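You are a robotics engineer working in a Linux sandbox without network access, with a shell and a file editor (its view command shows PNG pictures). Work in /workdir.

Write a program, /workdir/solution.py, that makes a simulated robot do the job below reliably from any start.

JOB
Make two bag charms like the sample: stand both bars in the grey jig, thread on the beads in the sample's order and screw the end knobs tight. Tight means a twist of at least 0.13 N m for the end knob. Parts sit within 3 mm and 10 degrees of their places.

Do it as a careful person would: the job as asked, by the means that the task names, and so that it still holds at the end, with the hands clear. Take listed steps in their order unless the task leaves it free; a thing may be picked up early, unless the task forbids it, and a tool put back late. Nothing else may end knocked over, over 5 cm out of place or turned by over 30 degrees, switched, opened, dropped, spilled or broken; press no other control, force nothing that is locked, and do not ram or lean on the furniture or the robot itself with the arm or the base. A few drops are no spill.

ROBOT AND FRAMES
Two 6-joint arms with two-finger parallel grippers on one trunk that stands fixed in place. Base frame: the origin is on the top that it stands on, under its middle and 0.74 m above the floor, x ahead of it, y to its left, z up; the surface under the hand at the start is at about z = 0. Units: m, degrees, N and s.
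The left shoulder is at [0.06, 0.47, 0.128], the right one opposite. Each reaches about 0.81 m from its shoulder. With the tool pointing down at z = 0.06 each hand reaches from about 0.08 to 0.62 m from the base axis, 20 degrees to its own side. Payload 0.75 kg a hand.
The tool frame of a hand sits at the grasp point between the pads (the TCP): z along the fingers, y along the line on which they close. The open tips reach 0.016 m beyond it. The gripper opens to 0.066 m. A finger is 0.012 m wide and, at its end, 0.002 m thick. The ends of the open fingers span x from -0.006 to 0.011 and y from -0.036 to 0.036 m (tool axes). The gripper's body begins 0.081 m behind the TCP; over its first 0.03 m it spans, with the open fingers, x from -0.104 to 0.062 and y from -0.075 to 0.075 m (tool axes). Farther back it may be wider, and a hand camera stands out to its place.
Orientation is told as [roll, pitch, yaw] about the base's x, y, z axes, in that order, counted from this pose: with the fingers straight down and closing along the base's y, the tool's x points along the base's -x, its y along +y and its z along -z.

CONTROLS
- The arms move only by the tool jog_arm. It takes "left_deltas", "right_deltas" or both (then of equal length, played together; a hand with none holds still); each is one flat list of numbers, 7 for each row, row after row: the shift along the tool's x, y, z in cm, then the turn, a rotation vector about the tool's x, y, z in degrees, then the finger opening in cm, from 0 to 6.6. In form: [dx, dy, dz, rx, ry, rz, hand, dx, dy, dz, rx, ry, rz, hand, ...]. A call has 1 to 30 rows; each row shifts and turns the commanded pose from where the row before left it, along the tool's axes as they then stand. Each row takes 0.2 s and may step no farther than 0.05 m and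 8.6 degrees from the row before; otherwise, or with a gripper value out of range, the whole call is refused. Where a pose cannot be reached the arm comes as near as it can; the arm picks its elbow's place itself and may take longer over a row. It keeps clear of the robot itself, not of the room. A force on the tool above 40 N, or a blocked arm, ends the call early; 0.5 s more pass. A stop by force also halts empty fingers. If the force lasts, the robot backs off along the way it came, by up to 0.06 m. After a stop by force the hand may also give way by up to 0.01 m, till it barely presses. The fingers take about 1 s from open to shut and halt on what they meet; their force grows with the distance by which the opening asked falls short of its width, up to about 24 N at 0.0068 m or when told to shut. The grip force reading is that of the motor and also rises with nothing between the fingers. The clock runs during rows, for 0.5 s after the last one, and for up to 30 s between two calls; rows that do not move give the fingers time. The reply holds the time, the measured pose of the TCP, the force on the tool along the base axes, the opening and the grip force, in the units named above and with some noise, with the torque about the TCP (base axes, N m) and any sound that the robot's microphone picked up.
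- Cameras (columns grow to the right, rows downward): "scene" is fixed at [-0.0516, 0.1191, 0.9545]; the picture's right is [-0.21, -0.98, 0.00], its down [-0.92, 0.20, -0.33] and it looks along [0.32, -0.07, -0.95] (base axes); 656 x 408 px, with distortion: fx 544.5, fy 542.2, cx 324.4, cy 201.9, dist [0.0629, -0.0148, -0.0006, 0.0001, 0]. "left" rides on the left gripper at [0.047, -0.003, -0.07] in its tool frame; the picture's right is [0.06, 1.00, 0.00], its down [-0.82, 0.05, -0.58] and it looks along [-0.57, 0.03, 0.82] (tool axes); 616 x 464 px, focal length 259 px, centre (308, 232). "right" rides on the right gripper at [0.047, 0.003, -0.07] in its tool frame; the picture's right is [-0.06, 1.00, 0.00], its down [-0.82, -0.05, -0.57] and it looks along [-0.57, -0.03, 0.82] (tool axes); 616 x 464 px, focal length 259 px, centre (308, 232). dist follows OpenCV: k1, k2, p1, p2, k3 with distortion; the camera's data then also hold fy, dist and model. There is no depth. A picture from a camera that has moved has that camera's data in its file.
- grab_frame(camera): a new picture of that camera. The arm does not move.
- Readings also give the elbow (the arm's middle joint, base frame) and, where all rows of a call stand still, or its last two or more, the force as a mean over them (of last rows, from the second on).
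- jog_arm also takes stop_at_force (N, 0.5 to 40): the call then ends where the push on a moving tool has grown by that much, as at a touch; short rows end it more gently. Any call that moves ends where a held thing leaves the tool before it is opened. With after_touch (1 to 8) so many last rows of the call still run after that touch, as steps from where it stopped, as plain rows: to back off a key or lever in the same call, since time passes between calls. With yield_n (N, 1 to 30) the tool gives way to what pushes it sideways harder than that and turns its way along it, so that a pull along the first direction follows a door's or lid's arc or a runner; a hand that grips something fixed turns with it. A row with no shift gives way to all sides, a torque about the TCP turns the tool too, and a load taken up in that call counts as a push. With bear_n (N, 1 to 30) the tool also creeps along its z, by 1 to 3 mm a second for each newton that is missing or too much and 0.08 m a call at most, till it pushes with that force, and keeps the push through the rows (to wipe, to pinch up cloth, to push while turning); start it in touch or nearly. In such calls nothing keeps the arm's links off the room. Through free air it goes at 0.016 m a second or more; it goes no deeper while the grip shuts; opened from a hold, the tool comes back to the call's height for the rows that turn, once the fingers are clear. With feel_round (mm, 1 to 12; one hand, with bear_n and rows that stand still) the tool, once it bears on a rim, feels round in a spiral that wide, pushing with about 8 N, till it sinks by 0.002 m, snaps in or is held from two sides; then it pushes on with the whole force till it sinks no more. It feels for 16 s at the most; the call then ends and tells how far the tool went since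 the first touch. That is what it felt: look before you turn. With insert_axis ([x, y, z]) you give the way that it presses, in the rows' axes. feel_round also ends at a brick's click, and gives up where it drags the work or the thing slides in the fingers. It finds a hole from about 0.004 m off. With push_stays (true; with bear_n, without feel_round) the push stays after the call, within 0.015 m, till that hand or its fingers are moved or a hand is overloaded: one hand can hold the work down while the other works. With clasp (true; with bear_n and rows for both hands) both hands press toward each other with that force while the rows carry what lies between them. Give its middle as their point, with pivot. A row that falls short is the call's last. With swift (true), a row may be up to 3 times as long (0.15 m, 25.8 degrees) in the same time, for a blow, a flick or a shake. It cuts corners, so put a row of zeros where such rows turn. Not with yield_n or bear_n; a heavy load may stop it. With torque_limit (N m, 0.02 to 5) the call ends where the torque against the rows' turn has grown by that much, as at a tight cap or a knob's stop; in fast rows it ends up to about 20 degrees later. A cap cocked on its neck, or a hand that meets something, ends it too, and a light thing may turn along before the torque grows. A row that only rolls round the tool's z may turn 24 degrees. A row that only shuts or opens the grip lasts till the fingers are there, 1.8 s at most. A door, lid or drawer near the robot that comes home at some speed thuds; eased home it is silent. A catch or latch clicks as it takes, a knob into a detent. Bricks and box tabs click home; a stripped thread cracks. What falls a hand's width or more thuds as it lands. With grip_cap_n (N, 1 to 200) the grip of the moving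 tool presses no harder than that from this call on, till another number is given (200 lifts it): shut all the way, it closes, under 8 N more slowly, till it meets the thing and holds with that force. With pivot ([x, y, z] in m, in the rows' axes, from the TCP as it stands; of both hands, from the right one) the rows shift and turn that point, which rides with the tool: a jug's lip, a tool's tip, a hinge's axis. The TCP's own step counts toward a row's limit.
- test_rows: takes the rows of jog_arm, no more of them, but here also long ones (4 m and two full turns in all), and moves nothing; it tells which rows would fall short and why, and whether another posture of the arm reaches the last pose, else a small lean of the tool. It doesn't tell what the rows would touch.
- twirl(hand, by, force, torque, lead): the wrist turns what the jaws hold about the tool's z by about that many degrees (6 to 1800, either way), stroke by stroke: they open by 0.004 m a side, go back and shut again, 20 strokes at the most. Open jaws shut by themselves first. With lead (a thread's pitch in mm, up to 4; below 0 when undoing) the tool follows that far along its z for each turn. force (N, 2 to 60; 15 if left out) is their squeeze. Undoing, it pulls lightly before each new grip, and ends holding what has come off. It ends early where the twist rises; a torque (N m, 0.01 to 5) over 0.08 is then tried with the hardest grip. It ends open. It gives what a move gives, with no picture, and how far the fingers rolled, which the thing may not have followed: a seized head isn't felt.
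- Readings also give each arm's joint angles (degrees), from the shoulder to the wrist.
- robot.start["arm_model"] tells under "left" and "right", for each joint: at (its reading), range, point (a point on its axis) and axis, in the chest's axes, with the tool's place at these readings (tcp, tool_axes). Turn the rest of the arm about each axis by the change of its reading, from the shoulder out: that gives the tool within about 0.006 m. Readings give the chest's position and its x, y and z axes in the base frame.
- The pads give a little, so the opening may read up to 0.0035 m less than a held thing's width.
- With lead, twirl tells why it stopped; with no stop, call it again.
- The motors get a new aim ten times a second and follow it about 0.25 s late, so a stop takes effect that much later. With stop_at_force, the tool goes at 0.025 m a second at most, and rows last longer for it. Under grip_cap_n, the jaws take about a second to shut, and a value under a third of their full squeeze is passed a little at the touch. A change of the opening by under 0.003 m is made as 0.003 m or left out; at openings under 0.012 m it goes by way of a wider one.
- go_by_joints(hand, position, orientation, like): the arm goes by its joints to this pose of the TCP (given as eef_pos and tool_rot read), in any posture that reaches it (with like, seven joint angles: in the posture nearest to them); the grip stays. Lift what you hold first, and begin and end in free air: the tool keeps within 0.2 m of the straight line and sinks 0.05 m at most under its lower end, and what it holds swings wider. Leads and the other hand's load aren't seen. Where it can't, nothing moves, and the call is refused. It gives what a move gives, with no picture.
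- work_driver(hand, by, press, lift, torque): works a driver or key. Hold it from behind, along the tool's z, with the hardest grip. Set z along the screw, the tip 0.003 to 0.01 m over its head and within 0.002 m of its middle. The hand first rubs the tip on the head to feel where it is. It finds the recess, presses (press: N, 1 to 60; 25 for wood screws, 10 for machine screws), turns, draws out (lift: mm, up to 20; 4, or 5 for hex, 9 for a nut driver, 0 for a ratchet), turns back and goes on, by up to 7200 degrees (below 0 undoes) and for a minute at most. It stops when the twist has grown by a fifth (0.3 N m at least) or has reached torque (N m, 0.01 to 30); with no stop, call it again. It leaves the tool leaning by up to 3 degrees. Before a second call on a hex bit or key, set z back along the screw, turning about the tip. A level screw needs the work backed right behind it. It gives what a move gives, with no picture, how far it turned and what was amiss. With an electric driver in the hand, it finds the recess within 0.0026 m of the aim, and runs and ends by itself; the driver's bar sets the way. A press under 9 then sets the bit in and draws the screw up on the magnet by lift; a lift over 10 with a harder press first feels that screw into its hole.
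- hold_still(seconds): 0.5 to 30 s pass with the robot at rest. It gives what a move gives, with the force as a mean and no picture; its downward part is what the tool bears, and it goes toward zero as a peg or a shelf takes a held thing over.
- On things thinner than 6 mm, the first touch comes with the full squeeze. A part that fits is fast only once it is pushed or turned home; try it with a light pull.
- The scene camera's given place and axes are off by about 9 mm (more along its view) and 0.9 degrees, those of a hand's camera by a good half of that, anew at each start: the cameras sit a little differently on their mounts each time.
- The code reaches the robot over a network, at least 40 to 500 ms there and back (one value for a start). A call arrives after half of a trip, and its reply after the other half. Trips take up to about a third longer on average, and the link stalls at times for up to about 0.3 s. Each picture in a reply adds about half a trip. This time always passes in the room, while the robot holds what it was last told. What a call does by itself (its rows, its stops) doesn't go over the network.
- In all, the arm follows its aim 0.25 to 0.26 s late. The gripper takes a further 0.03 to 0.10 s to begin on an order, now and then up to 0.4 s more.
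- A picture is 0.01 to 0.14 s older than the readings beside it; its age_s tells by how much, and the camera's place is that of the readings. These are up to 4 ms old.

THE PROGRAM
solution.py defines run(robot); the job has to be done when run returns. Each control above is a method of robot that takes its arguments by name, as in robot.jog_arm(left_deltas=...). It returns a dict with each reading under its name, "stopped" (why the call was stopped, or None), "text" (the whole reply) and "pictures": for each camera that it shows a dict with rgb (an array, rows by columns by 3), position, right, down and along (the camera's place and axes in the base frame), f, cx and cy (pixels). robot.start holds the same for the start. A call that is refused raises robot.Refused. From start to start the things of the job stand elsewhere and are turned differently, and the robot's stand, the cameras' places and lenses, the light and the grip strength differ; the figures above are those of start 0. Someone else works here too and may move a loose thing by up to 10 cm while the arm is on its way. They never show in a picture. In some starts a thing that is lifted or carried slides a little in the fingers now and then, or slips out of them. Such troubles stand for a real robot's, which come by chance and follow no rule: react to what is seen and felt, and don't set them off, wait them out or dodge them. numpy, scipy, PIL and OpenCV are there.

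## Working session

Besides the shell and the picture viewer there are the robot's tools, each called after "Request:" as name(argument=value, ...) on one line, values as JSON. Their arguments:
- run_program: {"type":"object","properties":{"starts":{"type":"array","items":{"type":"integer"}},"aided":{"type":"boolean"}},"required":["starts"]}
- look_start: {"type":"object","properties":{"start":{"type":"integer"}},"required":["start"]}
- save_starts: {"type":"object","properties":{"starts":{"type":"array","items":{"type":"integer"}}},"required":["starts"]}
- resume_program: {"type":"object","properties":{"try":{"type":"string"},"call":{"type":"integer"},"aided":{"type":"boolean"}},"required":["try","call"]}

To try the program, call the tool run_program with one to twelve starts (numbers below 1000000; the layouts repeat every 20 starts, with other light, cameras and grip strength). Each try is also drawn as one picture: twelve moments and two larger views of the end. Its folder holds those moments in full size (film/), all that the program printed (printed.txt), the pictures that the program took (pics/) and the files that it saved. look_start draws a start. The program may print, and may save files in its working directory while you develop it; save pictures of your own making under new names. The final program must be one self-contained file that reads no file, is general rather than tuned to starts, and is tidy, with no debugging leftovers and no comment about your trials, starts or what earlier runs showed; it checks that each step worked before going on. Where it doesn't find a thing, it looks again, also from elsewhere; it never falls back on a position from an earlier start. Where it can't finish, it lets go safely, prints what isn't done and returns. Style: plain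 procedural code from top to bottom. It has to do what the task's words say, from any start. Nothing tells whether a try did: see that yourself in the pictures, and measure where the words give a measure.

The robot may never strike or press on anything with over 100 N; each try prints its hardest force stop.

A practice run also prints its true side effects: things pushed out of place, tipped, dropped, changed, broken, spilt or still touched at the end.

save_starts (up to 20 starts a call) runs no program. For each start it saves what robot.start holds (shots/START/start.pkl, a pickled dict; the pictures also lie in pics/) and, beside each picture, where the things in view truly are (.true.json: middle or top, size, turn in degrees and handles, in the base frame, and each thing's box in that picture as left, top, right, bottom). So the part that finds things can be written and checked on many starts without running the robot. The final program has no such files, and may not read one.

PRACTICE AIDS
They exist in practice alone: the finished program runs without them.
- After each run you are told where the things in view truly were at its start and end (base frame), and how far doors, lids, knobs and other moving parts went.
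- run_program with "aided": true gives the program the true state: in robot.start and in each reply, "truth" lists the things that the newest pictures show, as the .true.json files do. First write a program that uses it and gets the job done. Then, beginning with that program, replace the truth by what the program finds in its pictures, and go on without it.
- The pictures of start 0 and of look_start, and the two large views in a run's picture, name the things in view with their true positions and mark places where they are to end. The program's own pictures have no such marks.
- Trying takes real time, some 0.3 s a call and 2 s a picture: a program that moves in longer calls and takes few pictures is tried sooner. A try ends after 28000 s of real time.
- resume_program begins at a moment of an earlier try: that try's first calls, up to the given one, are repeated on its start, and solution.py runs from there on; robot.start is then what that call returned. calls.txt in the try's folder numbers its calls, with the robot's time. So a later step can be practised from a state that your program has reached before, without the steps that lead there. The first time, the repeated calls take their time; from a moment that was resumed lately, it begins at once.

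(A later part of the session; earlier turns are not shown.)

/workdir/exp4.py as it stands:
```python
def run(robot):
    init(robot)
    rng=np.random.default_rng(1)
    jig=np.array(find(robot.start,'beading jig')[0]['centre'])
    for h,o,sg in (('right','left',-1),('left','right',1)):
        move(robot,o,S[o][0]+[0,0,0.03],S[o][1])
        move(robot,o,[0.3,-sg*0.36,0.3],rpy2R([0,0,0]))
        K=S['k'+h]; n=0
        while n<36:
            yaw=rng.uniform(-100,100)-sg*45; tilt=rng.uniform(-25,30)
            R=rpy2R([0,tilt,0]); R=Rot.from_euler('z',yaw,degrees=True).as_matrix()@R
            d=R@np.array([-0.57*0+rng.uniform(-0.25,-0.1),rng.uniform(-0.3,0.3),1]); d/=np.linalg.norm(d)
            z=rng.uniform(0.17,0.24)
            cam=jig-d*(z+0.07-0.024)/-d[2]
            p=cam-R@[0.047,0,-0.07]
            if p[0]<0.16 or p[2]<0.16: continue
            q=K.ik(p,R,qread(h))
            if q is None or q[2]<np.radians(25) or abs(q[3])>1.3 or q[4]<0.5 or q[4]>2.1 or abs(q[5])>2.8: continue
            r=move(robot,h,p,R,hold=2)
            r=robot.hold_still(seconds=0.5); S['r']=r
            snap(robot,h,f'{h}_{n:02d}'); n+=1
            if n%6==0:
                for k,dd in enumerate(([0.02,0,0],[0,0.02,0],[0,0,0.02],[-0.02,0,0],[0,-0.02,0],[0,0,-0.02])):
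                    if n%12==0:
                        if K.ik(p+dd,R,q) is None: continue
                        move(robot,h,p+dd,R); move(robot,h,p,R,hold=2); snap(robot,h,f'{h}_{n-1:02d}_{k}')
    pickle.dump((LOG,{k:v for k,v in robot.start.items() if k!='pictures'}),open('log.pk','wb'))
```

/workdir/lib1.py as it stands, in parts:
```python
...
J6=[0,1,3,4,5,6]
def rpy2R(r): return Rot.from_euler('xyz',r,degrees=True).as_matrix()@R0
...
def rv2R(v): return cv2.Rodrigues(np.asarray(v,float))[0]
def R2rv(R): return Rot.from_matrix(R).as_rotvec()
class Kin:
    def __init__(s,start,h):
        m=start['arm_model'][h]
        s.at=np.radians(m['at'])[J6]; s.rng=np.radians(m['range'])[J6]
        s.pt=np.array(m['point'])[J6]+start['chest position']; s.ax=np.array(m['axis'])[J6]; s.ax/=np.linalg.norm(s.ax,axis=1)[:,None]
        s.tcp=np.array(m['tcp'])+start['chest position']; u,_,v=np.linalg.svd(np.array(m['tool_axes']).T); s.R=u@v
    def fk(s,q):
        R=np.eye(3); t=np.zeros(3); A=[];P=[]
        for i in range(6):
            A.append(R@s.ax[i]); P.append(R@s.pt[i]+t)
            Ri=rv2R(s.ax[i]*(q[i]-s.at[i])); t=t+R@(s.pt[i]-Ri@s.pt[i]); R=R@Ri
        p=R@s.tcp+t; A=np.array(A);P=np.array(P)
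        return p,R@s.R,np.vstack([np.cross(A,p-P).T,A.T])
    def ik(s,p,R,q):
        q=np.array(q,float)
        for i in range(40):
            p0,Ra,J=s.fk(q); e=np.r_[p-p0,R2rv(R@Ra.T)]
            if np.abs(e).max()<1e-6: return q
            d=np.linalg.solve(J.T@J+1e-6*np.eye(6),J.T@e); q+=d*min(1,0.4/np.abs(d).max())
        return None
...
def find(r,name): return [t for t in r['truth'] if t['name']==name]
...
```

View /workdir/v/a.png

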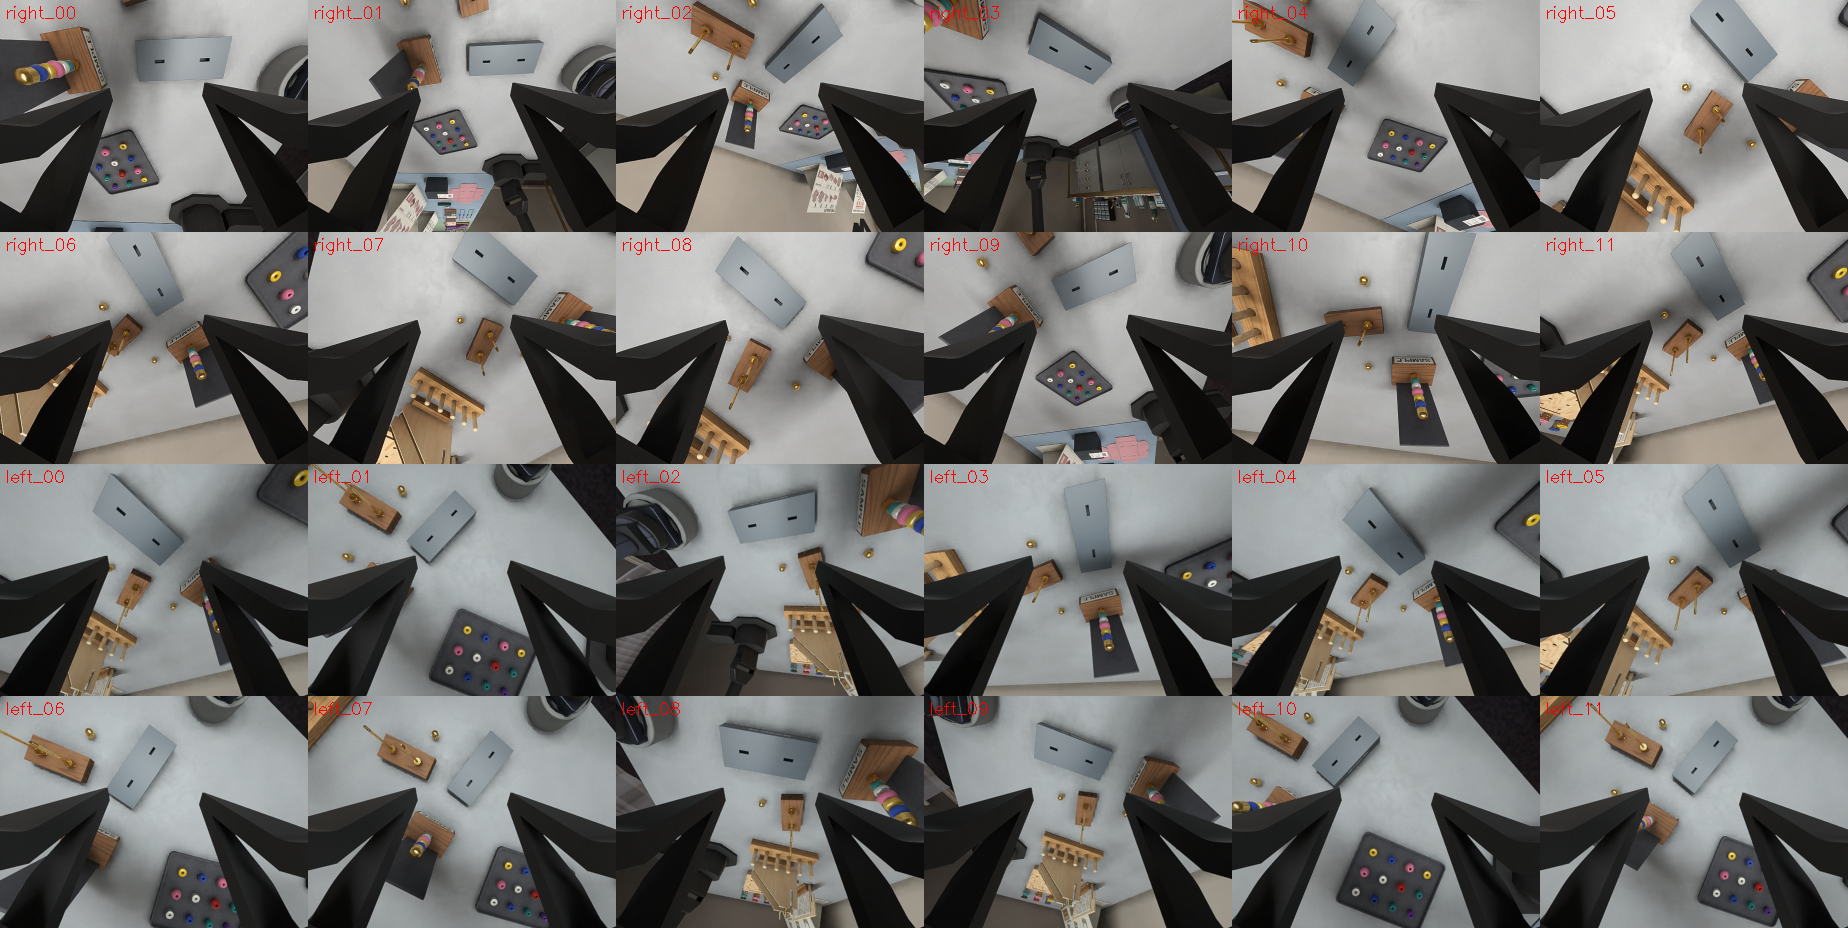

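```bash
cd /workdir; cat > vis0.py <<'E'
import numpy as np, cv2, pickle, glob, sys
from lib1 import *
from scipy.optimize import least_squares
np.set_printoptions(suppress=True,precision=2,linewidth=200)
F=259.2; C=np.array([308.,232.])
def proj(R,t,X):
    c=(X-t)@R
    return c[...,:2]/c[...,2:]*F+C-0.5
def back(R,t,uv,z):
    d=np.c_[(np.atleast_2d(uv)+0.5-C)/F,np.ones(len(np.atleast_2d(uv)))]@R.T
    return t+d*((z-t[2])/d[:,2])[:,None]
def Rz(a): return np.array([[np.cos(a),-np.sin(a),0],[np.sin(a),np.cos(a),0],[0,0,1]])
def slots(rgb):
    g=cv2.GaussianBlur(rgb.astype(np.float32).mean(2),(0,0),0.8)
    cl=cv2.morphologyEx(g,cv2.MORPH_CLOSE,np.ones((19,19),np.uint8))
    m=((g<0.72*cl)&(cl>50)).astype(np.uint8)
    n,lab,st,ce=cv2.connectedComponentsWithStats(m)
    return [ce[i] for i in range(1,n) if 15<st[i,4]<900 and st[i,4]>0.35*st[i,2]*st[i,3]]
def rect(cx,L,W,step,inset):
    P=[];T=[]
    cs=np.array([[L/2,W/2],[-L/2,W/2],[-L/2,-W/2],[L/2,-W/2]])+[cx,0]
    for i in range(4):
        a,b=cs[i],cs[(i+1)%4]; l=np.linalg.norm(b-a); n=max(2,int(l/step))
        for s in np.linspace(inset,l-inset,n): P.append([*(a+(b-a)*s/l),0.024]); T.append([*((b-a)/l),0])
    return np.array(P),np.array(T)
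def edges(img,uv,nrm,W,along=2):
    s=np.arange(-W-1,W+1.01,0.5); tan=np.c_[-nrm[:,1],nrm[:,0]]
    prof=0
    for a in range(-along,along+1):
        m=(uv[:,None]+nrm[:,None]*s[None,:,None]+tan[:,None]*a).astype(np.float32)
        prof=prof+cv2.remap(img,m[...,0],m[...,1],cv2.INTER_LINEAR,borderMode=cv2.BORDER_REPLICATE)
    prof/=2*along+1
    g=np.linalg.norm(prof[:,2:]-prof[:,:-2],axis=2); s=s[1:-1]
    pk=(g[:,1:-1]>=g[:,:-2])&(g[:,1:-1]>g[:,2:])&(g[:,1:-1]>np.maximum(0.4*g.max(1,keepdims=True),4))
    ok=pk.any(1); k=pk.argmax(1)+1; i=np.arange(len(k))
    a,b,c=g[i,k-1],g[i,k],g[i,k+1]
    off=s[k]+0.25*(a-c)/np.minimum(a-2*b+c,-1e-6)
    ins=(uv[:,0]>W+2)&(uv[:,0]<613-W)&(uv[:,1]>W+2)&(uv[:,1]<461-W)
    return off,ok&ins,b,prof
def fit(rgb,R,t,Ws=(10,6,3,2),slot=None):
    img=cv2.GaussianBlur(rgb.astype(np.float32),(0,0),0.7)
    P,T=rect(0,0.14,0.06,0.003,0.003); N=np.c_[T[:,1],-T[:,0],0*T[:,0]]
    for W in Ws:
        uv=proj(R,t,P); d=proj(R,t,P+T*1e-4)-uv; d/=np.linalg.norm(d,axis=1)[:,None]
        n=np.c_[d[:,1],-d[:,0]]; n*=np.sign(np.sum(n*(proj(R,t,P+N*1e-4)-uv),1))[:,None]
        off,ok,b,prof=edges(img,uv,n,W)
        ok&=prof[:,0].mean(1)>50
        tg=uv+n*off[:,None]
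        def res(v): return np.sum((proj(rv2R(v[:3])@R,rv2R(v[:3])@(t-[0,0,0.024])+[0,0,0.024]+v[3:],P[ok])-tg[ok])*n[ok],1)
        r=least_squares(lambda v:np.r_[res(v),v[:3]/0.1,v[3:]/0.02],np.zeros(6),loss='cauchy',f_scale=W/8)
        v=r.x; R,t=rv2R(v[:3])@R,rv2R(v[:3])@(t-[0,0,0.024])+[0,0,0.024]+v[3:]
        e=r.fun[:-6]
    gd=np.abs(e)<0.6
    return R,t,P[ok][gd],tg[ok][gd],n[ok][gd],gd.sum()/len(P),np.sqrt(np.mean(e[gd]**2))
def load(f):
    d,r,T=pickle.load(open(f,'rb'))
    R=np.array([d['right'],d['down'],d['along']]).T; u,_,v=np.linalg.svd(R)
    return d['rgb'],u@v,d['position'],r,T
if __name__=='__main__':
  for run in sys.argv[1:]:
    LOG,st=pickle.load(open(run+'/log.pk','rb'))
    j=find(st,'beading jig')[0]; Rj=Rz(np.radians(j['yaw'])); cj=np.array(j['centre'])*[1,1,0]
    out={}
    for f in sorted(glob.glob(run+'/*.pkl')):
        rgb,R,t,r,_=load(f); R=Rj.T@R; t=Rj.T@(t-cj)
        c=slots(rgb)
        X=back(R,t,np.array(c),0.024); best=None
        for a in range(len(X)):
            for b in range(len(X)):
                d=X[b]-X[a]; m=(X[a]+X[b])/2
                s=abs(np.linalg.norm(d)-0.06)/0.01+np.linalg.norm(m[:2])/0.03+abs(np.arctan2(d[1],d[0]))/0.15
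                if a!=b and (best is None or s<best[0]): best=(s,a,b)
        if best is None or best[0]>3.5: print(f,'no'); continue
        _,a,b=best; d=X[b]-X[a]; m=(X[a]+X[b])/2; Q=Rz(-np.arctan2(d[1],d[0]))
        R1,t1=Q@R,Q@(t-m*[1,1,0])
        R2,t2,P,tg,n,fr,rms=fit(rgb,R1,t1)
        S2=back(R2,t2,np.array([c[a],c[b]]),0.024)
        print(f[-14:],'fr %.2f rms %.2f'%(fr,rms),'rot',np.degrees(Rj@R2rv(R2@R.T)),'pos',Rj@(t2-t)*1000,'slots',S2[:,:2].ravel()*1000)
        if fr>0.7: out[f]=(R2,t2,P,tg,n)
    pickle.dump(out,open(run+'/fit.pk','wb'))
E
python3 vis0.py runs/006_start17 > v/o.txt; python3 vis0.py runs/006_start6 > v/o2.txt; head -60 v/o.txt
```

```text
17/left_00.pkl fr 0.98 rms 0.11 rot [-1.85  6.46  0.86] pos [ 4.26 12.7   2.2 ] slots [-34.83  -0.22  35.27  -0.3 ]
17/left_01.pkl fr 0.98 rms 0.12 rot [-4.88  6.16  1.07] pos [11.91  9.23 12.08] slots [-35.27  -0.23  34.76  -0.17]
17/left_02.pkl fr 0.98 rms 0.12 rot [-1.67  6.68  0.37] pos [ 5.97 11.71 -0.72] slots [-35.02  -0.21  35.02  -0.24]
17/left_03.pkl fr 0.67 rms 0.24 rot [-1.32 11.12 -0.62] pos [26.74 13.66 12.13] slots [-35.63   0.11  34.79  -0.03]
17/left_04.pkl fr 0.93 rms 0.10 rot [-0.17  6.87  1.47] pos [ 4.8  10.17  3.24] slots [-34.45  -0.21  35.89  -0.19]
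17/left_05.pkl fr 0.83 rms 0.27 rot [-0.85 10.37 -1.12] pos [24.52 13.38 11.26] slots [-35.89   0.34  34.98   0.08]
17/left_06.pkl fr 0.95 rms 0.12 rot [-4.3   6.17  1.  ] pos [10.57 10.55 12.81] slots [-34.95  -0.35  35.24  -0.36]
17/left_07.pkl fr 0.80 rms 0.19 rot [-2.78  0.9  -0.91] pos [-13.51   7.27  24.59] slots [-33.31   0.08  36.65  -0.1 ]
17/left_08.pkl fr 1.00 rms 0.10 rot [-2.03  6.35  1.31] pos [ 3.68 12.2  -0.99] slots [-34.74  -0.17  35.17  -0.24]
17/left_09.pkl fr 0.97 rms 0.13 rot [-2.31  5.91  0.23] pos [ 1.09 15.01 -1.57] slots [-34.37  -0.18  35.15  -0.25]
17/left_10.pkl fr 0.99 rms 0.09 rot [-5.16  5.99  1.16] pos [10.92  7.77 12.11] slots [-35.17   0.05  34.83   0.03]
17/left_11.pkl fr 0.84 rms 0.19 rot [-4.01  2.13 -0.22] pos [-6.77 10.39 25.03] slots [-33.91   0.37  36.12  -0.28]
/left_11_0.pkl fr 0.85 rms 0.19 rot [-4.    2.44 -0.11] pos [-4.27 10.22 24.65] slots [-33.73   0.37  36.02  -0.18]
/left_11_1.pkl fr 0.85 rms 0.18 rot [-3.96  1.94 -0.23] pos [-7.57 10.22 25.11] slots [-33.75   0.42  36.01  -0.2 ]
/left_11_2.pkl fr 0.83 rms 0.17 rot [-3.95  2.12 -0.26] pos [-6.92 10.24 24.81] slots [-34.07   0.38  36.09  -0.2 ]
/left_11_3.pkl fr 0.86 rms 0.18 rot [-4.    1.68 -0.29] pos [-9.12 10.65 25.62] slots [-33.88   0.49  36.2   -0.24]
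/left_11_4.pkl fr 0.86 rms 0.18 rot [-4.02  2.36 -0.1 ] pos [-4.72 10.34 24.49] slots [-33.78   0.34  36.11  -0.26]
/left_11_5.pkl fr 0.86 rms 0.18 rot [-3.79  2.42 -0.1 ] pos [-4.57  8.88 24.58] slots [-33.87   0.36  36.21  -0.21]
17/left_12.pkl fr 0.75 rms 0.17 rot [-2.19  6.02 -0.56] pos [ 8.8   7.13 11.91] slots [-34.83   0.73  35.3    0.55]
17/left_13.pkl fr 0.95 rms 0.08 rot [-0.75  7.06  1.65] pos [5.29 9.09 5.23] slots [-34.72  -0.    36.01  -0.12]
17/left_14.pkl fr 0.92 rms 0.11 rot [-3.97  6.38  0.71] pos [ 4.05  7.54 -1.4 ] slots [-35.02   0.12  35.04   0.07]
17/left_15.pkl fr 0.86 rms 0.21 rot [-2.19  6.58 -0.39] pos [ 7.94 18.53 -4.08] slots [-34.99  -0.43  35.22  -0.56]
17/left_16.pkl fr 0.80 rms 0.23 rot [-2.66  3.01  0.21] pos [-2.77  7.48 18.22] slots [-33.73  -0.09  36.45   0.07]
17/left_17.pkl fr 0.99 rms 0.13 rot [-2.1   6.52  0.97] pos [ 3.3  13.57 -3.66] slots [-34.71  -0.2   35.16  -0.14]
17/left_18.pkl fr 0.98 rms 0.09 rot [-2.51  6.66  0.47] pos [ 3.99 13.57  3.6 ] slots [-34.79  -0.07  35.19  -0.25]
17/left_19.pkl fr 0.99 rms 0.10 rot [-2.44  6.74  0.23] pos [ 4.75  9.86 -1.51] slots [-35.21  -0.05  34.97  -0.04]
17/left_20.pkl fr 0.97 rms 0.12 rot [-4.93  6.33 -0.49] pos [12.6  15.54 13.14] slots [-35.23  -0.3   35.14  -0.3 ]
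17/left_21.pkl fr 0.84 rms 0.22 rot [-0.05  7.45 -0.35] pos [10.78 11.63  4.18] slots [-34.79   0.02  35.83   0.33]
17/left_22.pkl fr 0.83 rms 0.21 rot [-2.94  2.7  -1.97] pos [-1.58 10.59 24.11] slots [-33.96   0.07  36.02  -0.29]
17/left_23.pkl fr 0.78 rms 0.22 rot [-0.64 11.05 -0.37] pos [26.11 11.2  14.1 ] slots [-35.36  -0.44  35.07  -0.14]
/left_23_0.pkl fr 0.83 rms 0.24 rot [-0.6  11.38 -0.38] pos [27.87 11.14 14.95] slots [-35.79  -0.37  35.11  -0.2 ]
/left_23_1.pkl fr 0.83 rms 0.17 rot [-0.85  7.73 -1.03] pos [10.24 13.38  8.13] slots [-34.85  -0.27  35.99  -0.64]
/left_23_2.pkl fr 0.84 rms 0.14 rot [-0.99  7.94 -0.82] pos [11.02 13.65  8.68] slots [-34.98  -0.4   35.84  -0.65]
/left_23_3.pkl fr 0.86 rms 0.17 rot [-0.79  7.89 -0.9 ] pos [10.61 12.89  8.51] slots [-34.88  -0.39  36.    -0.65]
/left_23_4.pkl fr 0.78 rms 0.20 rot [-0.82 11.29 -0.44] pos [27.32 12.21 14.42] slots [-35.97  -0.2   35.08  -0.08]
/left_23_5.pkl fr 0.80 rms 0.17 rot [-1.11  7.85 -0.94] pos [10.52 14.6   8.27] slots [-35.01  -0.39  35.87  -0.66]
17/left_24.pkl fr 0.81 rms 0.11 rot [-3.84  6.21 -0.22] pos [ 7.2  11.38  0.75] slots [-35.58  -0.28  34.9   -0.22]
17/left_25.pkl fr 0.94 rms 0.16 rot [-0.48  7.74  0.4 ] pos [ 9.08 11.5   5.74] slots [-34.88  -0.18  35.91  -0.43]
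17/left_26.pkl fr 0.97 rms 0.11 rot [-1.28  6.8  -0.19] pos [ 7.27 13.1  -3.12] slots [-35.31  -0.26  34.89  -0.3 ]
17/left_27.pkl fr 0.95 rms 0.10 rot [-1.57  6.68  1.18] pos [ 5.08 13.31  0.49] slots [-34.94  -0.12  35.28  -0.29]
17/left_28.pkl fr 0.87 rms 0.12 rot [-3.46  6.69  1.14] pos [ 8.49  8.24 10.92] slots [-35.13  -0.07  35.03  -0.16]
17/left_29.pkl fr 0.96 rms 0.13 rot [-1.95  6.64  1.65] pos [5.39 9.13 0.43] slots [-35.39  -0.01  34.97  -0.12]
17/left_30.pkl fr 0.70 rms 0.22 rot [-5.21  3.1   0.72] pos [-11.78  19.38   1.52] slots [-30.11  -0.53  37.28  -0.02]
17/left_31.pkl fr 0.97 rms 0.13 rot [-1.56  6.87  1.01] pos [ 6.58 11.87 -1.33] slots [-35.25  -0.17  34.93  -0.25]
17/left_32.pkl fr 0.96 rms 0.15 rot [-2.75  6.65  0.53] pos [ 6.01 10.97 -1.15] slots [-35.25  -0.13  34.83  -0.11]
runs/006_start17/left_33.pkl no
17/left_34.pkl fr 0.86 rms 0.11 rot [-1.08  6.46 -1.34] pos [ 6.36 11.97  5.47] slots [-34.17   0.35  36.08   0.26]
17/left_35.pkl fr 0.88 rms 0.12 rot [-1.02  7.44  0.84] pos [ 8.   12.27  4.97] slots [-34.81  -0.13  35.78  -0.35]
/left_35_0.pkl fr 0.95 rms 0.13 rot [-0.76  7.37  0.79] pos [ 7.9  11.67  5.32] slots [-34.72  -0.24  35.86  -0.35]
/left_35_1.pkl fr 0.91 rms 0.13 rot [-0.88  7.28  0.73] pos [ 7.32 12.08  4.88] slots [-34.44  -0.21  35.91  -0.31]
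/left_35_2.pkl fr 0.90 rms 0.12 rot [-0.95  7.28  0.73] pos [ 7.13 12.26  4.86] slots [-34.44  -0.2   35.97  -0.35]
/left_35_3.pkl fr 0.92 rms 0.13 rot [-0.78  7.34  0.75] pos [ 7.58 11.41  4.8 ] slots [-34.59  -0.13  35.9   -0.36]
/left_35_4.pkl fr 0.97 rms 0.14 rot [-0.74  7.42  0.88] pos [ 7.88 11.51  5.21] slots [-34.64  -0.18  35.87  -0.35]
/left_35_5.pkl fr 0.98 rms 0.13 rot [-0.82  7.36  0.98] pos [ 7.42 11.64  4.97] slots [-34.84  -0.14  35.87  -0.33]
7/right_00.pkl fr 0.76 rms 0.20 rot [-0.65 -0.48  1.  ] pos [3.91 2.69 1.81] slots [-35.47   0.3   34.98   0.42]
7/right_01.pkl fr 0.98 rms 0.16 rot [-0.47 -0.15  1.14] pos [5.52 1.64 0.09] slots [-35.01   0.1   35.01   0.11]
7/right_02.pkl fr 0.92 rms 0.07 rot [-1.01 -1.04  0.94] pos [ 4.97 -0.57  2.18] slots [-34.75   0.    35.99   0.04]
7/right_03.pkl fr 0.99 rms 0.12 rot [-0.49 -0.26  1.45] pos [2.04 3.35 1.15] slots [-35.36   0.08  35.02   0.04]
7/right_04.pkl fr 0.77 rms 0.17 rot [-0.81 -0.51  0.77] pos [5.93 1.27 1.64] slots [-34.46  -0.28  35.79  -0.37]
7/right_05.pkl fr 0.82 rms 0.06 rot [-0.09 -0.47  1.47] pos [ 1.77 -8.39 -4.15] slots [-34.62   0.14  34.93   0.22]
```

```bash
cd /workdir; cat > t1.py <<'E'
from vis0 import *
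ims=[]
rgb,R,t,r,_=load('runs/004_start0/b_jig.pkl')
Rj=Rz(np.radians(161)); R=Rj.T@R; t=Rj.T@(t-[0.217,-0.044,0])
R,t,*rest=fit(rgb,R,t,Ws=(16,10,6,3,2)); print(rest[-2:])
def rec(rgb,R,t,cx):
    xs,ys=np.meshgrid(np.arange(-12,12,0.05),np.arange(-6,6,0.05))
    m=proj(R,t,np.stack([xs/1000+cx,ys/1000,xs*0+0.024],-1)).astype(np.float32)
    im=cv2.remap(rgb,m[...,0],m[...,1],cv2.INTER_CUBIC)[:,:,::-1].copy()
    g=im.astype(float).mean(2)
    p=g[:,200:280].mean(1); d=np.diff(p); q=g[105:135].mean(0); e=np.diff(q)
    print('y',(np.argmin(d)+.5)*0.05-6,(np.argmax(d)+.5)*0.05-6,'x',(np.argmin(e[:150])+.5)*.05-12,(330+np.argmax(e[330:])+.5)*.05-12)
    return im
ims+=[rec(rgb,R,t,c) for c in(-0.035,0.035)]
o=pickle.load(open('runs/006_start17/fit.pk','rb'))
for k in ['left_00','left_04','left_08','left_13','right_01']:
    f='runs/006_start17/'+k+'.pkl'; ims+=[rec(load(f)[0],o[f][0],o[f][1],c) for c in(-0.035,0.035)]
cv2.imwrite('v/a.png',np.vstack([np.hstack(ims[i:i+4]) for i in range(0,12,4)]))
E
python3 t1.py
```

```text
[np.float64(0.6590909090909091), np.float64(0.18521692321020736)]
y -2.925 2.125 x -7.074999999999999 7.875
y -2.8249999999999997 1.8250000000000002 x -6.425 8.725000000000001
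y -2.3249999999999997 2.0250000000000004 x -7.125 7.325000000000003
y -2.525 1.9750000000000005 x -7.225 7.475000000000001
y -2.2249999999999996 1.9250000000000007 x -7.175 7.225000000000001
y -2.275 2.125 x -6.475 8.175
y -2.375 2.1750000000000007 x -6.7749999999999995 7.625
y -2.4749999999999996 2.075000000000001 x -7.2749999999999995 7.625
y -2.175 2.1750000000000007 x -6.725 7.375
y -2.4749999999999996 2.0250000000000004 x -6.625 8.075000000000003
y -2.375 2.5250000000000004 x -7.725 7.475000000000001
y -2.3249999999999997 2.325000000000001 x -7.375 7.575000000000003
```

View /workdir/v/a.png

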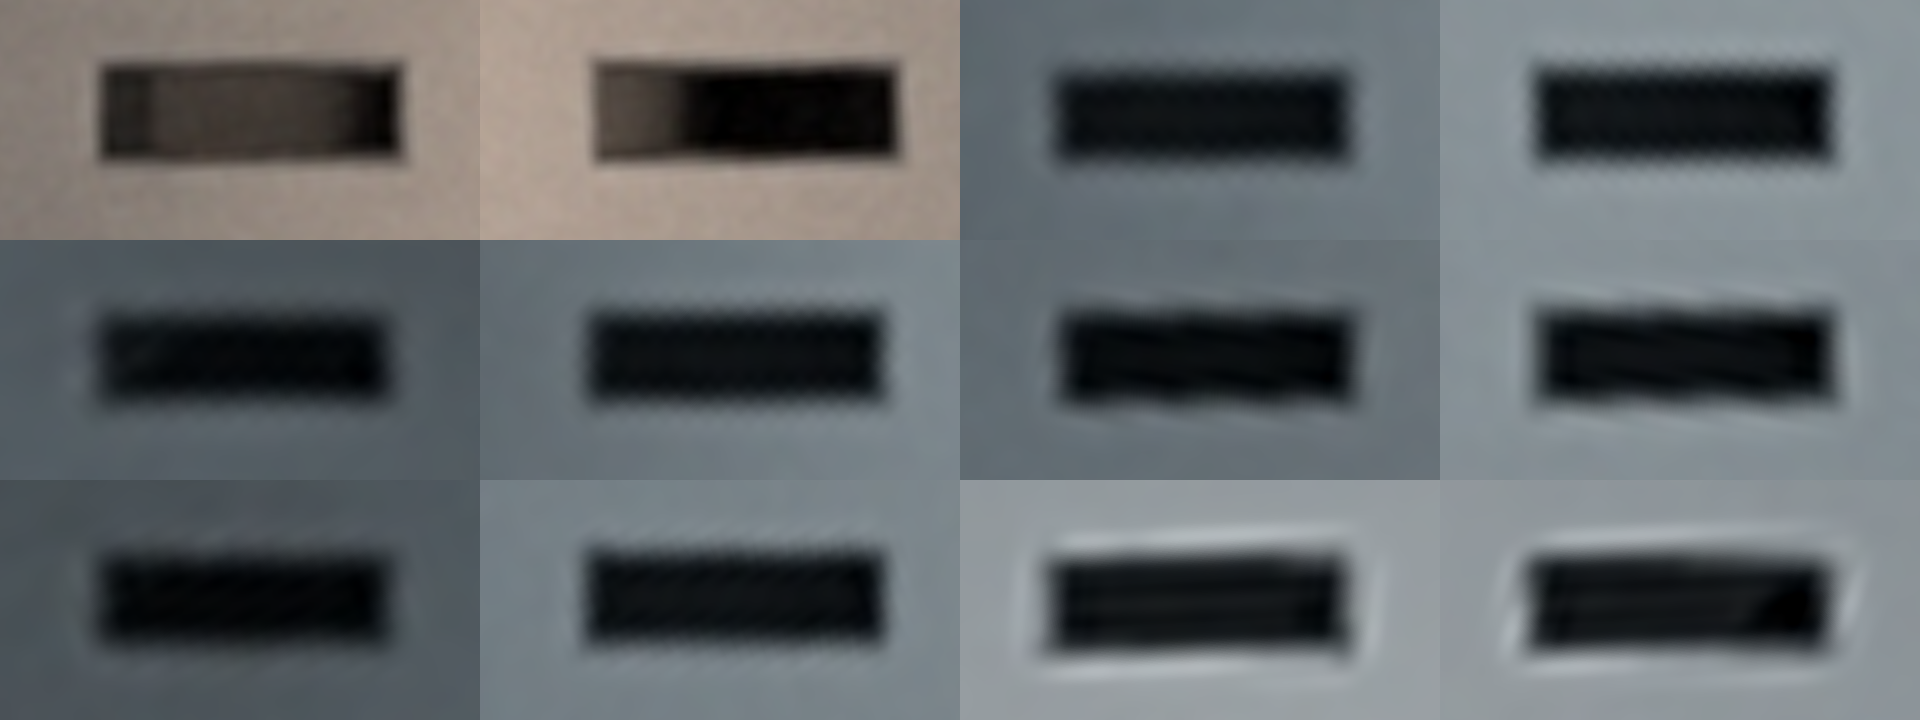

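```bash
cd /workdir; cat > t2.py <<'E'
from vis0 import *
def qfine(K,r,h):
    q=np.radians(r[h+'_joint angles'])[J6]; p=np.array(r[h+'_eef_pos']); R=rpy2R(r[h+'_tool_rot'])
    p0,Ra,J=K.fk(q); e=np.r_[p-p0,R2rv(R@Ra.T)]
    W=np.r_[[1e4]*3,[573]*3]
    A=np.vstack([J*W[:,None],np.eye(6)*573]); return q+np.linalg.lstsq(A,np.r_[e*W,np.zeros(6)],rcond=None)[0], e
if __name__=='__main__':
 for run in ['runs/006_start17','runs/006_start6']:
  LOG,st=pickle.load(open(run+'/log.pk','rb')); o=pickle.load(open(run+'/fit.pk','rb'))
  j=find(st,'beading jig')[0]
  for h in ('left','right'):
    K=Kin(st,h); D=[]; E=[]
    for f,(R2,t2,P,tg,n) in o.items():
        if h not in f or len(P)<0.86*132: continue
        rgb,R,t,r,_=load(f); q,e=qfine(K,r,h); E.append(e)
        p,Rt=np.array(r[h+'_eef_pos']),rpy2R(r[h+'_tool_rot'])
        D.append((f,q,p,Rt,Rt.T@R,Rt.T@(t-p),P,tg,n,R2,t2))
    print(run,h,len(D),'fk err mm',np.abs(E).max(0)*1000)
    Rc=Rot.from_matrix([d[4] for d in D]).mean().as_matrix(); tc=np.mean([d[5] for d in D],0)
    def cam(v,d,mode):
        q,p,Rt=d[1:4]
        if 'q' in mode:
            dq=v[9:15].copy()
            if 'g' in mode:
                _,_,J=K.fk(q); dq=dq+v[21:27]*J[2]*3
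            p0,Ra,_=K.fk(q); p1,Rb,_=K.fk(q+dq)
            Rt=Rb@Ra.T@Rt
            if 'o' not in mode: p=p+p1-p0
        if 'b' in mode:
            Rt=rv2R(v[15:18])@Rt; p=p+v[18:21]
        return Rt@rv2R(v[3:6])@Rc, p+Rt@(tc+v[6:9])
    for mode in ['','b','q','qo','qb','qg','qgb']:
        def res(v,per=False):
            Rj=Rz(np.radians(j['yaw'])+v[2]); cj=np.array(j['centre'])*[1,1,0]+[v[0],v[1],0]; out=[]
            for d in D:
                R,t=cam(v,d,mode); out.append(np.sum((proj(R,t,d[6]@Rj.T+cj)-d[7])*d[8],1)[::4])
            if per: return out
            return np.r_[np.concatenate(out),v[:2]/0.0003*3,v[2]/0.005*3,v[3:]/0.1]
        r=least_squares(res,np.zeros(27),loss='soft_l1'); v=r.x
        print('  %4s rms px %.2f'%(mode,np.sqrt(np.mean(np.concatenate(res(v,True))**2))),'cam',np.degrees(v[3:6]),v[6:9]*1000,'dq',np.degrees(v[9:15]),'b',np.degrees(v[15:18]),v[18:21]*1000,'g',np.degrees(v[21:27]))
E
python3 t2.py
```

```text
runs/006_start17 left 31 fk err mm [0.59 0.48 0.76 2.85 1.34 2.11]
       rms px 8.85 cam [10.06  1.95  7.38] [-9.78 48.59  4.18] dq [0. 0. 0. 0. 0. 0.] b [0. 0. 0.] [0. 0. 0.] g [0. 0. 0. 0. 0. 0.]
     b rms px 2.89 cam [-0.33  0.59  9.6 ] [-1.2   6.19 18.12] dq [ 0.  0. -0.  0. -0.  0.] b [-2.97 10.34 11.5 ] [ 8.09 17.48 18.17] g [0. 0. 0. 0. 0. 0.]
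     q rms px 0.41 cam [ 0.06 -0.29  0.52] [2.22 0.9  3.01] dq [-3.09 -0.24 -0.09  7.26  1.81 -0.9 ] b [0. 0. 0.] [0. 0. 0.] g [0. 0. 0. 0. 0. 0.]
    qo rms px 1.39 cam [ 0.11 -0.9   6.17] [4.39 6.22 1.12] dq [-6.77 -2.06 -2.06 10.27  7.62  0.4 ] b [0. 0. 0.] [0. 0. 0.] g [0. 0. 0. 0. 0. 0.]
    qb rms px 0.37 cam [ 0.02 -0.03  0.04] [1.11 0.24 3.6 ] dq [-2.04 -0.38 -0.09  7.25  1.64 -1.25] b [-0.13 -0.18  0.04] [ 7.91  6.95 -0.55] g [0. 0. 0. 0. 0. 0.]
    qg rms px 0.41 cam [ 0.06 -0.14 -0.2 ] [1.57 0.12 4.6 ] dq [-3.26 -2.35  1.21  7.29  1.67 -1.78] b [-0.  0.  0.] [ 0. -0.  0.] g [-0.   -0.94  0.52 -1.11  0.01 -0.03]
   qgb rms px 0.35 cam [ 0.13 -0.08  0.07] [ 1.29  0.74 -3.2 ] dq [-1.93 -1.47  0.6   7.22  1.76 -1.43] b [ 0.03 -0.19  0.36] [ 8.26  5.02 -9.76] g [ 0.   -0.43  0.44  1.6   1.72 -0.02]
runs/006_start17 right 21 fk err mm [0.5  0.43 0.73 1.29 1.69 1.98]
       rms px 1.00 cam [ 0.74 -0.02 -1.21] [-5.38  0.09  2.25] dq [0. 0. 0. 0. 0. 0.] b [0. 0. 0.] [0. 0. 0.] g [0. 0. 0. 0. 0. 0.]
     b rms px 0.86 cam [ 0.53 -0.1  -0.25] [-4.11 -0.28  0.75] dq [-0. -0. -0. -0. -0.  0.] b [-0.5  -0.26  1.01] [ 1.92 -3.54 -0.32] g [0. 0. 0. 0. 0. 0.]
     q rms px 0.39 cam [-0.01 -0.21 -0.03] [-3.93 -2.03  0.2 ] dq [-0.02 -0.18  0.27 -0.7   0.41 -0.95] b [0. 0. 0.] [0. 0. 0.] g [0. 0. 0. 0. 0. 0.]
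    qo rms px 0.53 cam [-0.65 -0.49  0.31] [-2.55 -4.65  0.08] dq [ 0.07  0.17  0.17 -1.46  0.89 -1.1 ] b [0. 0. 0.] [0. 0. 0.] g [0. 0. 0. 0. 0. 0.]
    qb rms px 0.38 cam [ 0.06 -0.16 -0.01] [-4.14 -1.68  0.49] dq [ 0.26 -0.58  0.27 -0.72  0.47 -0.88] b [ 0.05  0.25 -0.01] [ 2.82 -1.15 -3.02] g [0. 0. 0. 0. 0. 0.]
    qg rms px 0.38 cam [ 0.04 -0.14 -0.16] [-4.25 -1.93  1.76] dq [-0.05 -0.64  0.53 -0.66  0.38 -0.82] b [ 0.  0. -0.] [0. 0. 0.] g [-0.   -0.13  0.16 -0.49 -0.51  0.01]
   qgb rms px 0.36 cam [ 0.15 -0.11 -0.22] [-4.36 -1.5  -0.19] dq [ 0.29 -2.03  0.67 -0.69  0.44 -0.53] b [-0.23  0.4   0.1 ] [ 3.92  0.29 -6.64] g [-0.   -0.63  0.1   0.02  0.01 -0.02]
runs/006_start6 left 37 fk err mm [0.66 0.47 0.71 2.03 1.57 2.52]
       rms px 5.03 cam [ 3.01  5.74 -3.01] [-26.9   10.79 -21.65] dq [0. 0. 0. 0. 0. 0.] b [0. 0. 0.] [0. 0. 0.] g [0. 0. 0. 0. 0. 0.]
     b rms px 2.49 cam [-0.59  0.2   2.82] [-3.95 -2.04 -6.87] dq [ 0.  0. -0. -0. -0.  0.] b [-4.01  7.08  6.4 ] [1.25 6.77 1.29] g [0. 0. 0. 0. 0. 0.]
     q rms px 0.49 cam [-0.06 -0.41 -0.53] [-0.92 -2.56 -1.83] dq [-1.85 -0.37  0.48  5.7  -0.61  1.73] b [0. 0. 0.] [0. 0. 0.] g [0. 0. 0. 0. 0. 0.]
    qo rms px 1.14 cam [-0.43 -1.05  2.65] [ 2.11 -1.67 -4.96] dq [-3.09 -0.32 -0.32  7.82  1.06  3.41] b [0. 0. 0.] [0. 0. 0.] g [0. 0. 0. 0. 0. 0.]
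    qb rms px 0.43 cam [-0.18 -0.34 -0.02] [-1.32 -2.72 -2.17] dq [-1.27 -0.14  0.25  5.27 -0.4   1.81] b [-0.58  0.41  0.76] [3.45 5.59 0.7 ] g [0. 0. 0. 0. 0. 0.]
    qg rms px 0.47 cam [-0.2  -0.19 -1.  ] [-1.93 -3.56  1.7 ] dq [-2.08 -3.37  2.46  5.79 -0.67  1.56] b [-0.  0.  0.] [ 0. -0. -0.] g [ 0.   -1.32  1.14 -1.75 -1.16 -0.03]
   qgb rms px 0.41 cam [-0.21 -0.3  -0.07] [-1.44 -2.87 -2.89] dq [-1.28 -1.65  1.32  5.34 -0.52  1.78] b [-0.18  0.47  0.7 ] [ 3.96  4.25 -3.51] g [ 0.   -0.58  0.76  0.13 -0.17  0.03]
runs/006_start6 right 20 fk err mm [0.63 0.46 0.64 1.79 1.25 1.84]
       rms px 2.64 cam [ 1.88  0.06 -1.46] [-6.27  6.89  6.08] dq [0. 0. 0. 0. 0. 0.] b [0. 0. 0.] [0. 0. 0.] g [0. 0. 0. 0. 0. 0.]
     b rms px 1.48 cam [-0.58  0.24  1.38] [-4.76 -1.6  11.11] dq [ 0. -0.  0.  0. -0. -0.] b [-2.47 -4.53  2.46] [-0.91 -0.59  8.09] g [0. 0. 0. 0. 0. 0.]
     q rms px 0.37 cam [ 0.29 -0.06 -0.27] [-3.95 -0.25  2.71] dq [ 0.79  0.37 -0.23 -3.05  0.53  0.24] b [0. 0. 0.] [0. 0. 0.] g [0. 0. 0. 0. 0. 0.]
    qo rms px 0.68 cam [-0.2   0.06 -0.1 ] [-4.08 -2.04  4.02] dq [ 1.2  -0.91 -0.91 -4.43  2.57  0.99] b [0. 0. 0.] [0. 0. 0.] g [0. 0. 0. 0. 0. 0.]
    qb rms px 0.32 cam [ 0.12 -0.43 -0.47] [-2.2  -1.18  2.7 ] dq [ 0.91  0.16 -0.31 -3.03  0.86  0.56] b [-0.25 -0.26  0.01] [ 0.73  1.98 -2.24] g [0. 0. 0. 0. 0. 0.]
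    qg rms px 0.29 cam [ 0.3  -0.23 -0.33] [-2.91 -0.41  1.59] dq [ 0.91  1.3  -0.1  -3.19  0.66  0.39] b [ 0.  0. -0.] [-0.  0.  0.] g [ 0.    0.4   0.53  0.64 -0.82  0.  ]
   qgb rms px 0.28 cam [ 0.22 -0.26 -0.25] [-2.75 -0.61  1.73] dq [ 0.83  0.91 -0.04 -3.08  0.6   0.4 ] b [-0.28 -0.22  0.13] [-0.63  0.47 -1.33] g [-0.    0.3   0.5   0.83 -0.65 -0.01]
```

```bash
cd /workdir; cat > t3.py <<'E'
from vis0 import *
from t2 import qfine
for run in ['runs/006_start17','runs/006_start6']:
  LOG,st=pickle.load(open(run+'/log.pk','rb'))
  for h in ('left','right'):
    K=Kin(st,h); prev=None; E=[];Dn=[];Q=[]
    for hh,p,R,r in LOG:
        if hh!=h: continue
        q,_=qfine(K,r,h); qc=K.ik(p,R,q)
        if qc is None: continue
        if prev is not None: E.append(np.degrees(qc-q)); Dn.append(np.degrees(q-prev)); Q.append(np.degrees(q))
        prev=q
    E=np.array(E);Dn=np.array(Dn);Q=np.array(Q)
    print(run,h,len(E))
    for j in range(6):
        a=E[Dn[:,j]>1,j]; b=E[Dn[:,j]<-1,j]
        print('  j',j,'pos',np.percentile(a,[10,25,50,75,90]),'neg',np.percentile(b,[10,25,50,75,90]))
    if h=='right' and '17' in run:
        for i in range(20,45): print(E[i],Dn[i].round(1),Q[i].round(0))
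E
python3 t3.py
```

```text
runs/006_start17 left 73
  j 0 pos [-0.25 -0.14 -0.01  0.07  0.13] neg [-0.34 -0.31 -0.24 -0.1  -0.06]
  j 1 pos [-0.83 -0.72 -0.44 -0.19  0.05] neg [-2.19 -2.01 -1.82 -1.52 -1.07]
  j 2 pos [0.16 0.46 0.75 0.99 1.4 ] neg [-0.59  0.12  0.4   0.74  1.22]
  j 3 pos [0.51 0.57 0.66 0.8  0.84] neg [0.27 0.43 0.48 0.56 0.66]
  j 4 pos [-0.72 -0.46 -0.31 -0.01  0.36] neg [-0.91 -0.68 -0.47 -0.22 -0.05]
  j 5 pos [-0.02  0.07  0.22  0.34  0.6 ] neg [-0.37 -0.32 -0.21  0.03  0.1 ]
runs/006_start17 right 73
  j 0 pos [-0.13 -0.07 -0.01  0.05  0.15] neg [-0.26 -0.24 -0.1   0.    0.04]
  j 1 pos [0.09 0.48 0.68 0.8  0.88] neg [-0.85 -0.6  -0.47 -0.31  0.03]
  j 2 pos [-0.67 -0.33 -0.13  0.04  0.24] neg [-1.26 -0.9  -0.78 -0.52  0.2 ]
  j 3 pos [-0.04  0.05  0.12  0.25  0.3 ] neg [-0.24 -0.07  0.03  0.12  0.27]
  j 4 pos [-0.21  0.07  0.38  0.56  0.69] neg [-0.12 -0.08  0.02  0.17  0.26]
  j 5 pos [-0.26 -0.12  0.12  0.21  0.42] neg [-0.58 -0.48 -0.23 -0.06  0.06]
[-0.19  0.98 -1.32  0.09  0.72 -0.27] [ 0.5  2.7 -5.1  0.   1.5  0.3] [ 77.  19.  71.  -4.  91. 106.]
[-0.18  0.94 -0.56  0.11  0.31 -0.1 ] [-0.   0.2  2.9 -0.  -3.3  0.1] [ 77.  19.  74.  -4.  87. 106.]
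[-0.19  0.85 -1.81  0.1   1.   -0.29] [ 0.  -0.  -2.4  0.   3.1 -0.1] [ 77.  19.  72.  -4.  91. 106.]
[ 0.02  0.94 -1.39  0.18  0.85 -0.06] [-14.    2.6  -7.2   9.6   6.9 -50.2] [63. 21. 65.  5. 97. 56.]
[ 0.04 -0.12  0.94  0.03 -0.86  0.15] [  6.8  16.3 -24.9  -3.6   4.6  53.6] [ 70.  38.  40.   2. 102. 110.]
[-0.2  -0.58 -0.33  0.09  0.17 -0.16] [   0.1  -20.5   38.8    2.9  -24.3 -142.5] [ 70.  17.  79.   5.  78. -33.]
[-0.16  0.6  -0.53  0.    0.27  0.04] [ -1.1  14.8 -24.2  -2.   14.7 -36.4] [ 69.  32.  54.   3.  92. -69.]
[-0.07 -0.21  0.82  0.1  -0.63  0.21] [  7.1   8.6 -27.1  -6.   18.7 136.9] [ 76.  40.  27.  -3. 111.  68.]
[-0.34 -0.47 -0.13  0.26 -0.11 -0.42] [ -2.1 -23.2  47.9   5.1 -27.6 -90.6] [ 74.  17.  75.   2.  83. -23.]
[-0.51  0.25 -0.46 -0.02 -0.05 -0.45] [  0.6 -30.5  37.4 -14.6 -23.5  55.9] [ 74. -13. 113. -13.  60.  33.]
[ 0.02  0.3   0.21 -0.02 -0.04  0.16] [-23.3  52.3 -69.3  36.4  57.1  19.4] [ 51.  39.  43.  24. 117.  52.]
[-0.13 -0.34 -0.72  0.07  0.2  -0.16] [ 28.3 -11.3  18.2 -26.8 -28.7  -7.3] [79. 28. 62. -3. 88. 45.]
[-0.26 -0.38 -0.74  0.44  0.61 -0.52] [ -8.1  -8.    4.3   2.    3.  -30.9] [71. 20. 66. -1. 91. 14.]
[-0.17  0.48 -0.42  0.05  0.3  -0.23] [ -0.7  19.6 -24.2  -1.8  14.8 -35.6] [ 71.  39.  42.  -3. 106. -22.]
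[-0.24 -0.55 -0.08  0.04  0.19  0.16] [-21.  -30.9  52.1  31.5 -26.3 105.3] [50.  8. 94. 28. 80. 84.]
[-0.24  0.92 -0.79 -0.14  0.45 -0.27] [-2.1  1.  -2.7 -0.   1.5 -1. ] [48.  9. 91. 28. 82. 83.]
[-0.06 -0.37 -0.46  0.04  0.38  0.29] [ 2.  -1.2  3.   0.  -1.7  0.9] [50.  8. 94. 28. 80. 84.]
[-0.01  0.79 -0.91 -0.06  0.53  0.19] [ 1.8  1.7 -3.5  0.1 -0.1  2.2] [51. 10. 91. 29. 80. 86.]
[-0.09 -0.64  0.11 -0.26  0.41 -0.1 ] [-1.7 -1.4  2.9  0.2  0.1 -1.8] [50.  8. 94. 29. 80. 84.]
[-0.02 -0.5  -0.79 -0.54  0.38  0.35] [-0.1 -0.8 -2.1  0.   3.3  1.3] [49.  8. 91. 29. 83. 85.]
[ 0.02  0.17  0.04 -0.26 -0.1   0.05] [-0.  -0.   2.2 -0.  -2.7 -1.5] [49.  8. 94. 29. 80. 84.]
[ 0.34 -0.3   0.03 -0.2  -0.29  0.43] [ 2.  -1.9  3.1  0.1 -1.5  1.3] [51.  6. 97. 29. 79. 85.]
[ 0.12  0.85 -0.86 -0.38  0.37  0.07] [-2.1  1.2 -2.2  0.   1.1 -1.3] [49.  7. 94. 29. 80. 84.]
[-0.1  -0.36 -0.21 -0.41  0.46 -0.05] [-1.7 -1.5  3.  -0.   0.1 -2. ] [48.  5. 97. 29. 80. 82.]
[ 0.3   0.66 -0.83 -0.37  0.31  0.52] [ 1.6  1.7 -3.  -0.  -0.   1.6] [49.  7. 94. 29. 80. 83.]
runs/006_start6 left 69
  j 0 pos [-0.2  -0.12 -0.05  0.04  0.08] neg [-0.21 -0.18 -0.09 -0.01  0.  ]
  j 1 pos [-1.22 -0.58 -0.22 -0.11  0.  ] neg [-2.2  -1.88 -1.54 -1.35 -0.91]
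  j 2 pos [0.23 0.4  0.62 0.91 1.56] neg [-0.36 -0.16  0.12  0.66  2.1 ]
  j 3 pos [0.37 0.42 0.52 0.63 0.78] neg [0.14 0.22 0.4  0.47 0.5 ]
  j 4 pos [-0.93 -0.4  -0.13  0.03  0.33] neg [-0.81 -0.62 -0.35 -0.09 -0.02]
  j 5 pos [0.08 0.21 0.35 0.47 0.56] neg [-0.27 -0.16 -0.07 -0.01  0.18]
runs/006_start6 right 73
  j 0 pos [-0.19 -0.14 -0.11 -0.03  0.05] neg [-0.34 -0.21 -0.14 -0.06  0.05]
  j 1 pos [0.27 0.37 0.44 0.57 0.74] neg [-1.15 -1.08 -0.73 -0.54 -0.37]
  j 2 pos [-0.05  0.02  0.22  0.4   0.55] neg [-0.86 -0.77 -0.56 -0.32 -0.18]
  j 3 pos [-0.01  0.02  0.12  0.28  0.38] neg [-0.06 -0.01  0.04  0.12  0.3 ]
  j 4 pos [-0.07  0.08  0.19  0.49  0.58] neg [-0.29 -0.2  -0.05  0.12  0.26]
  j 5 pos [-0.21 -0.17 -0.1   0.03  0.15] neg [-0.64 -0.54 -0.46 -0.35 -0.15]
```

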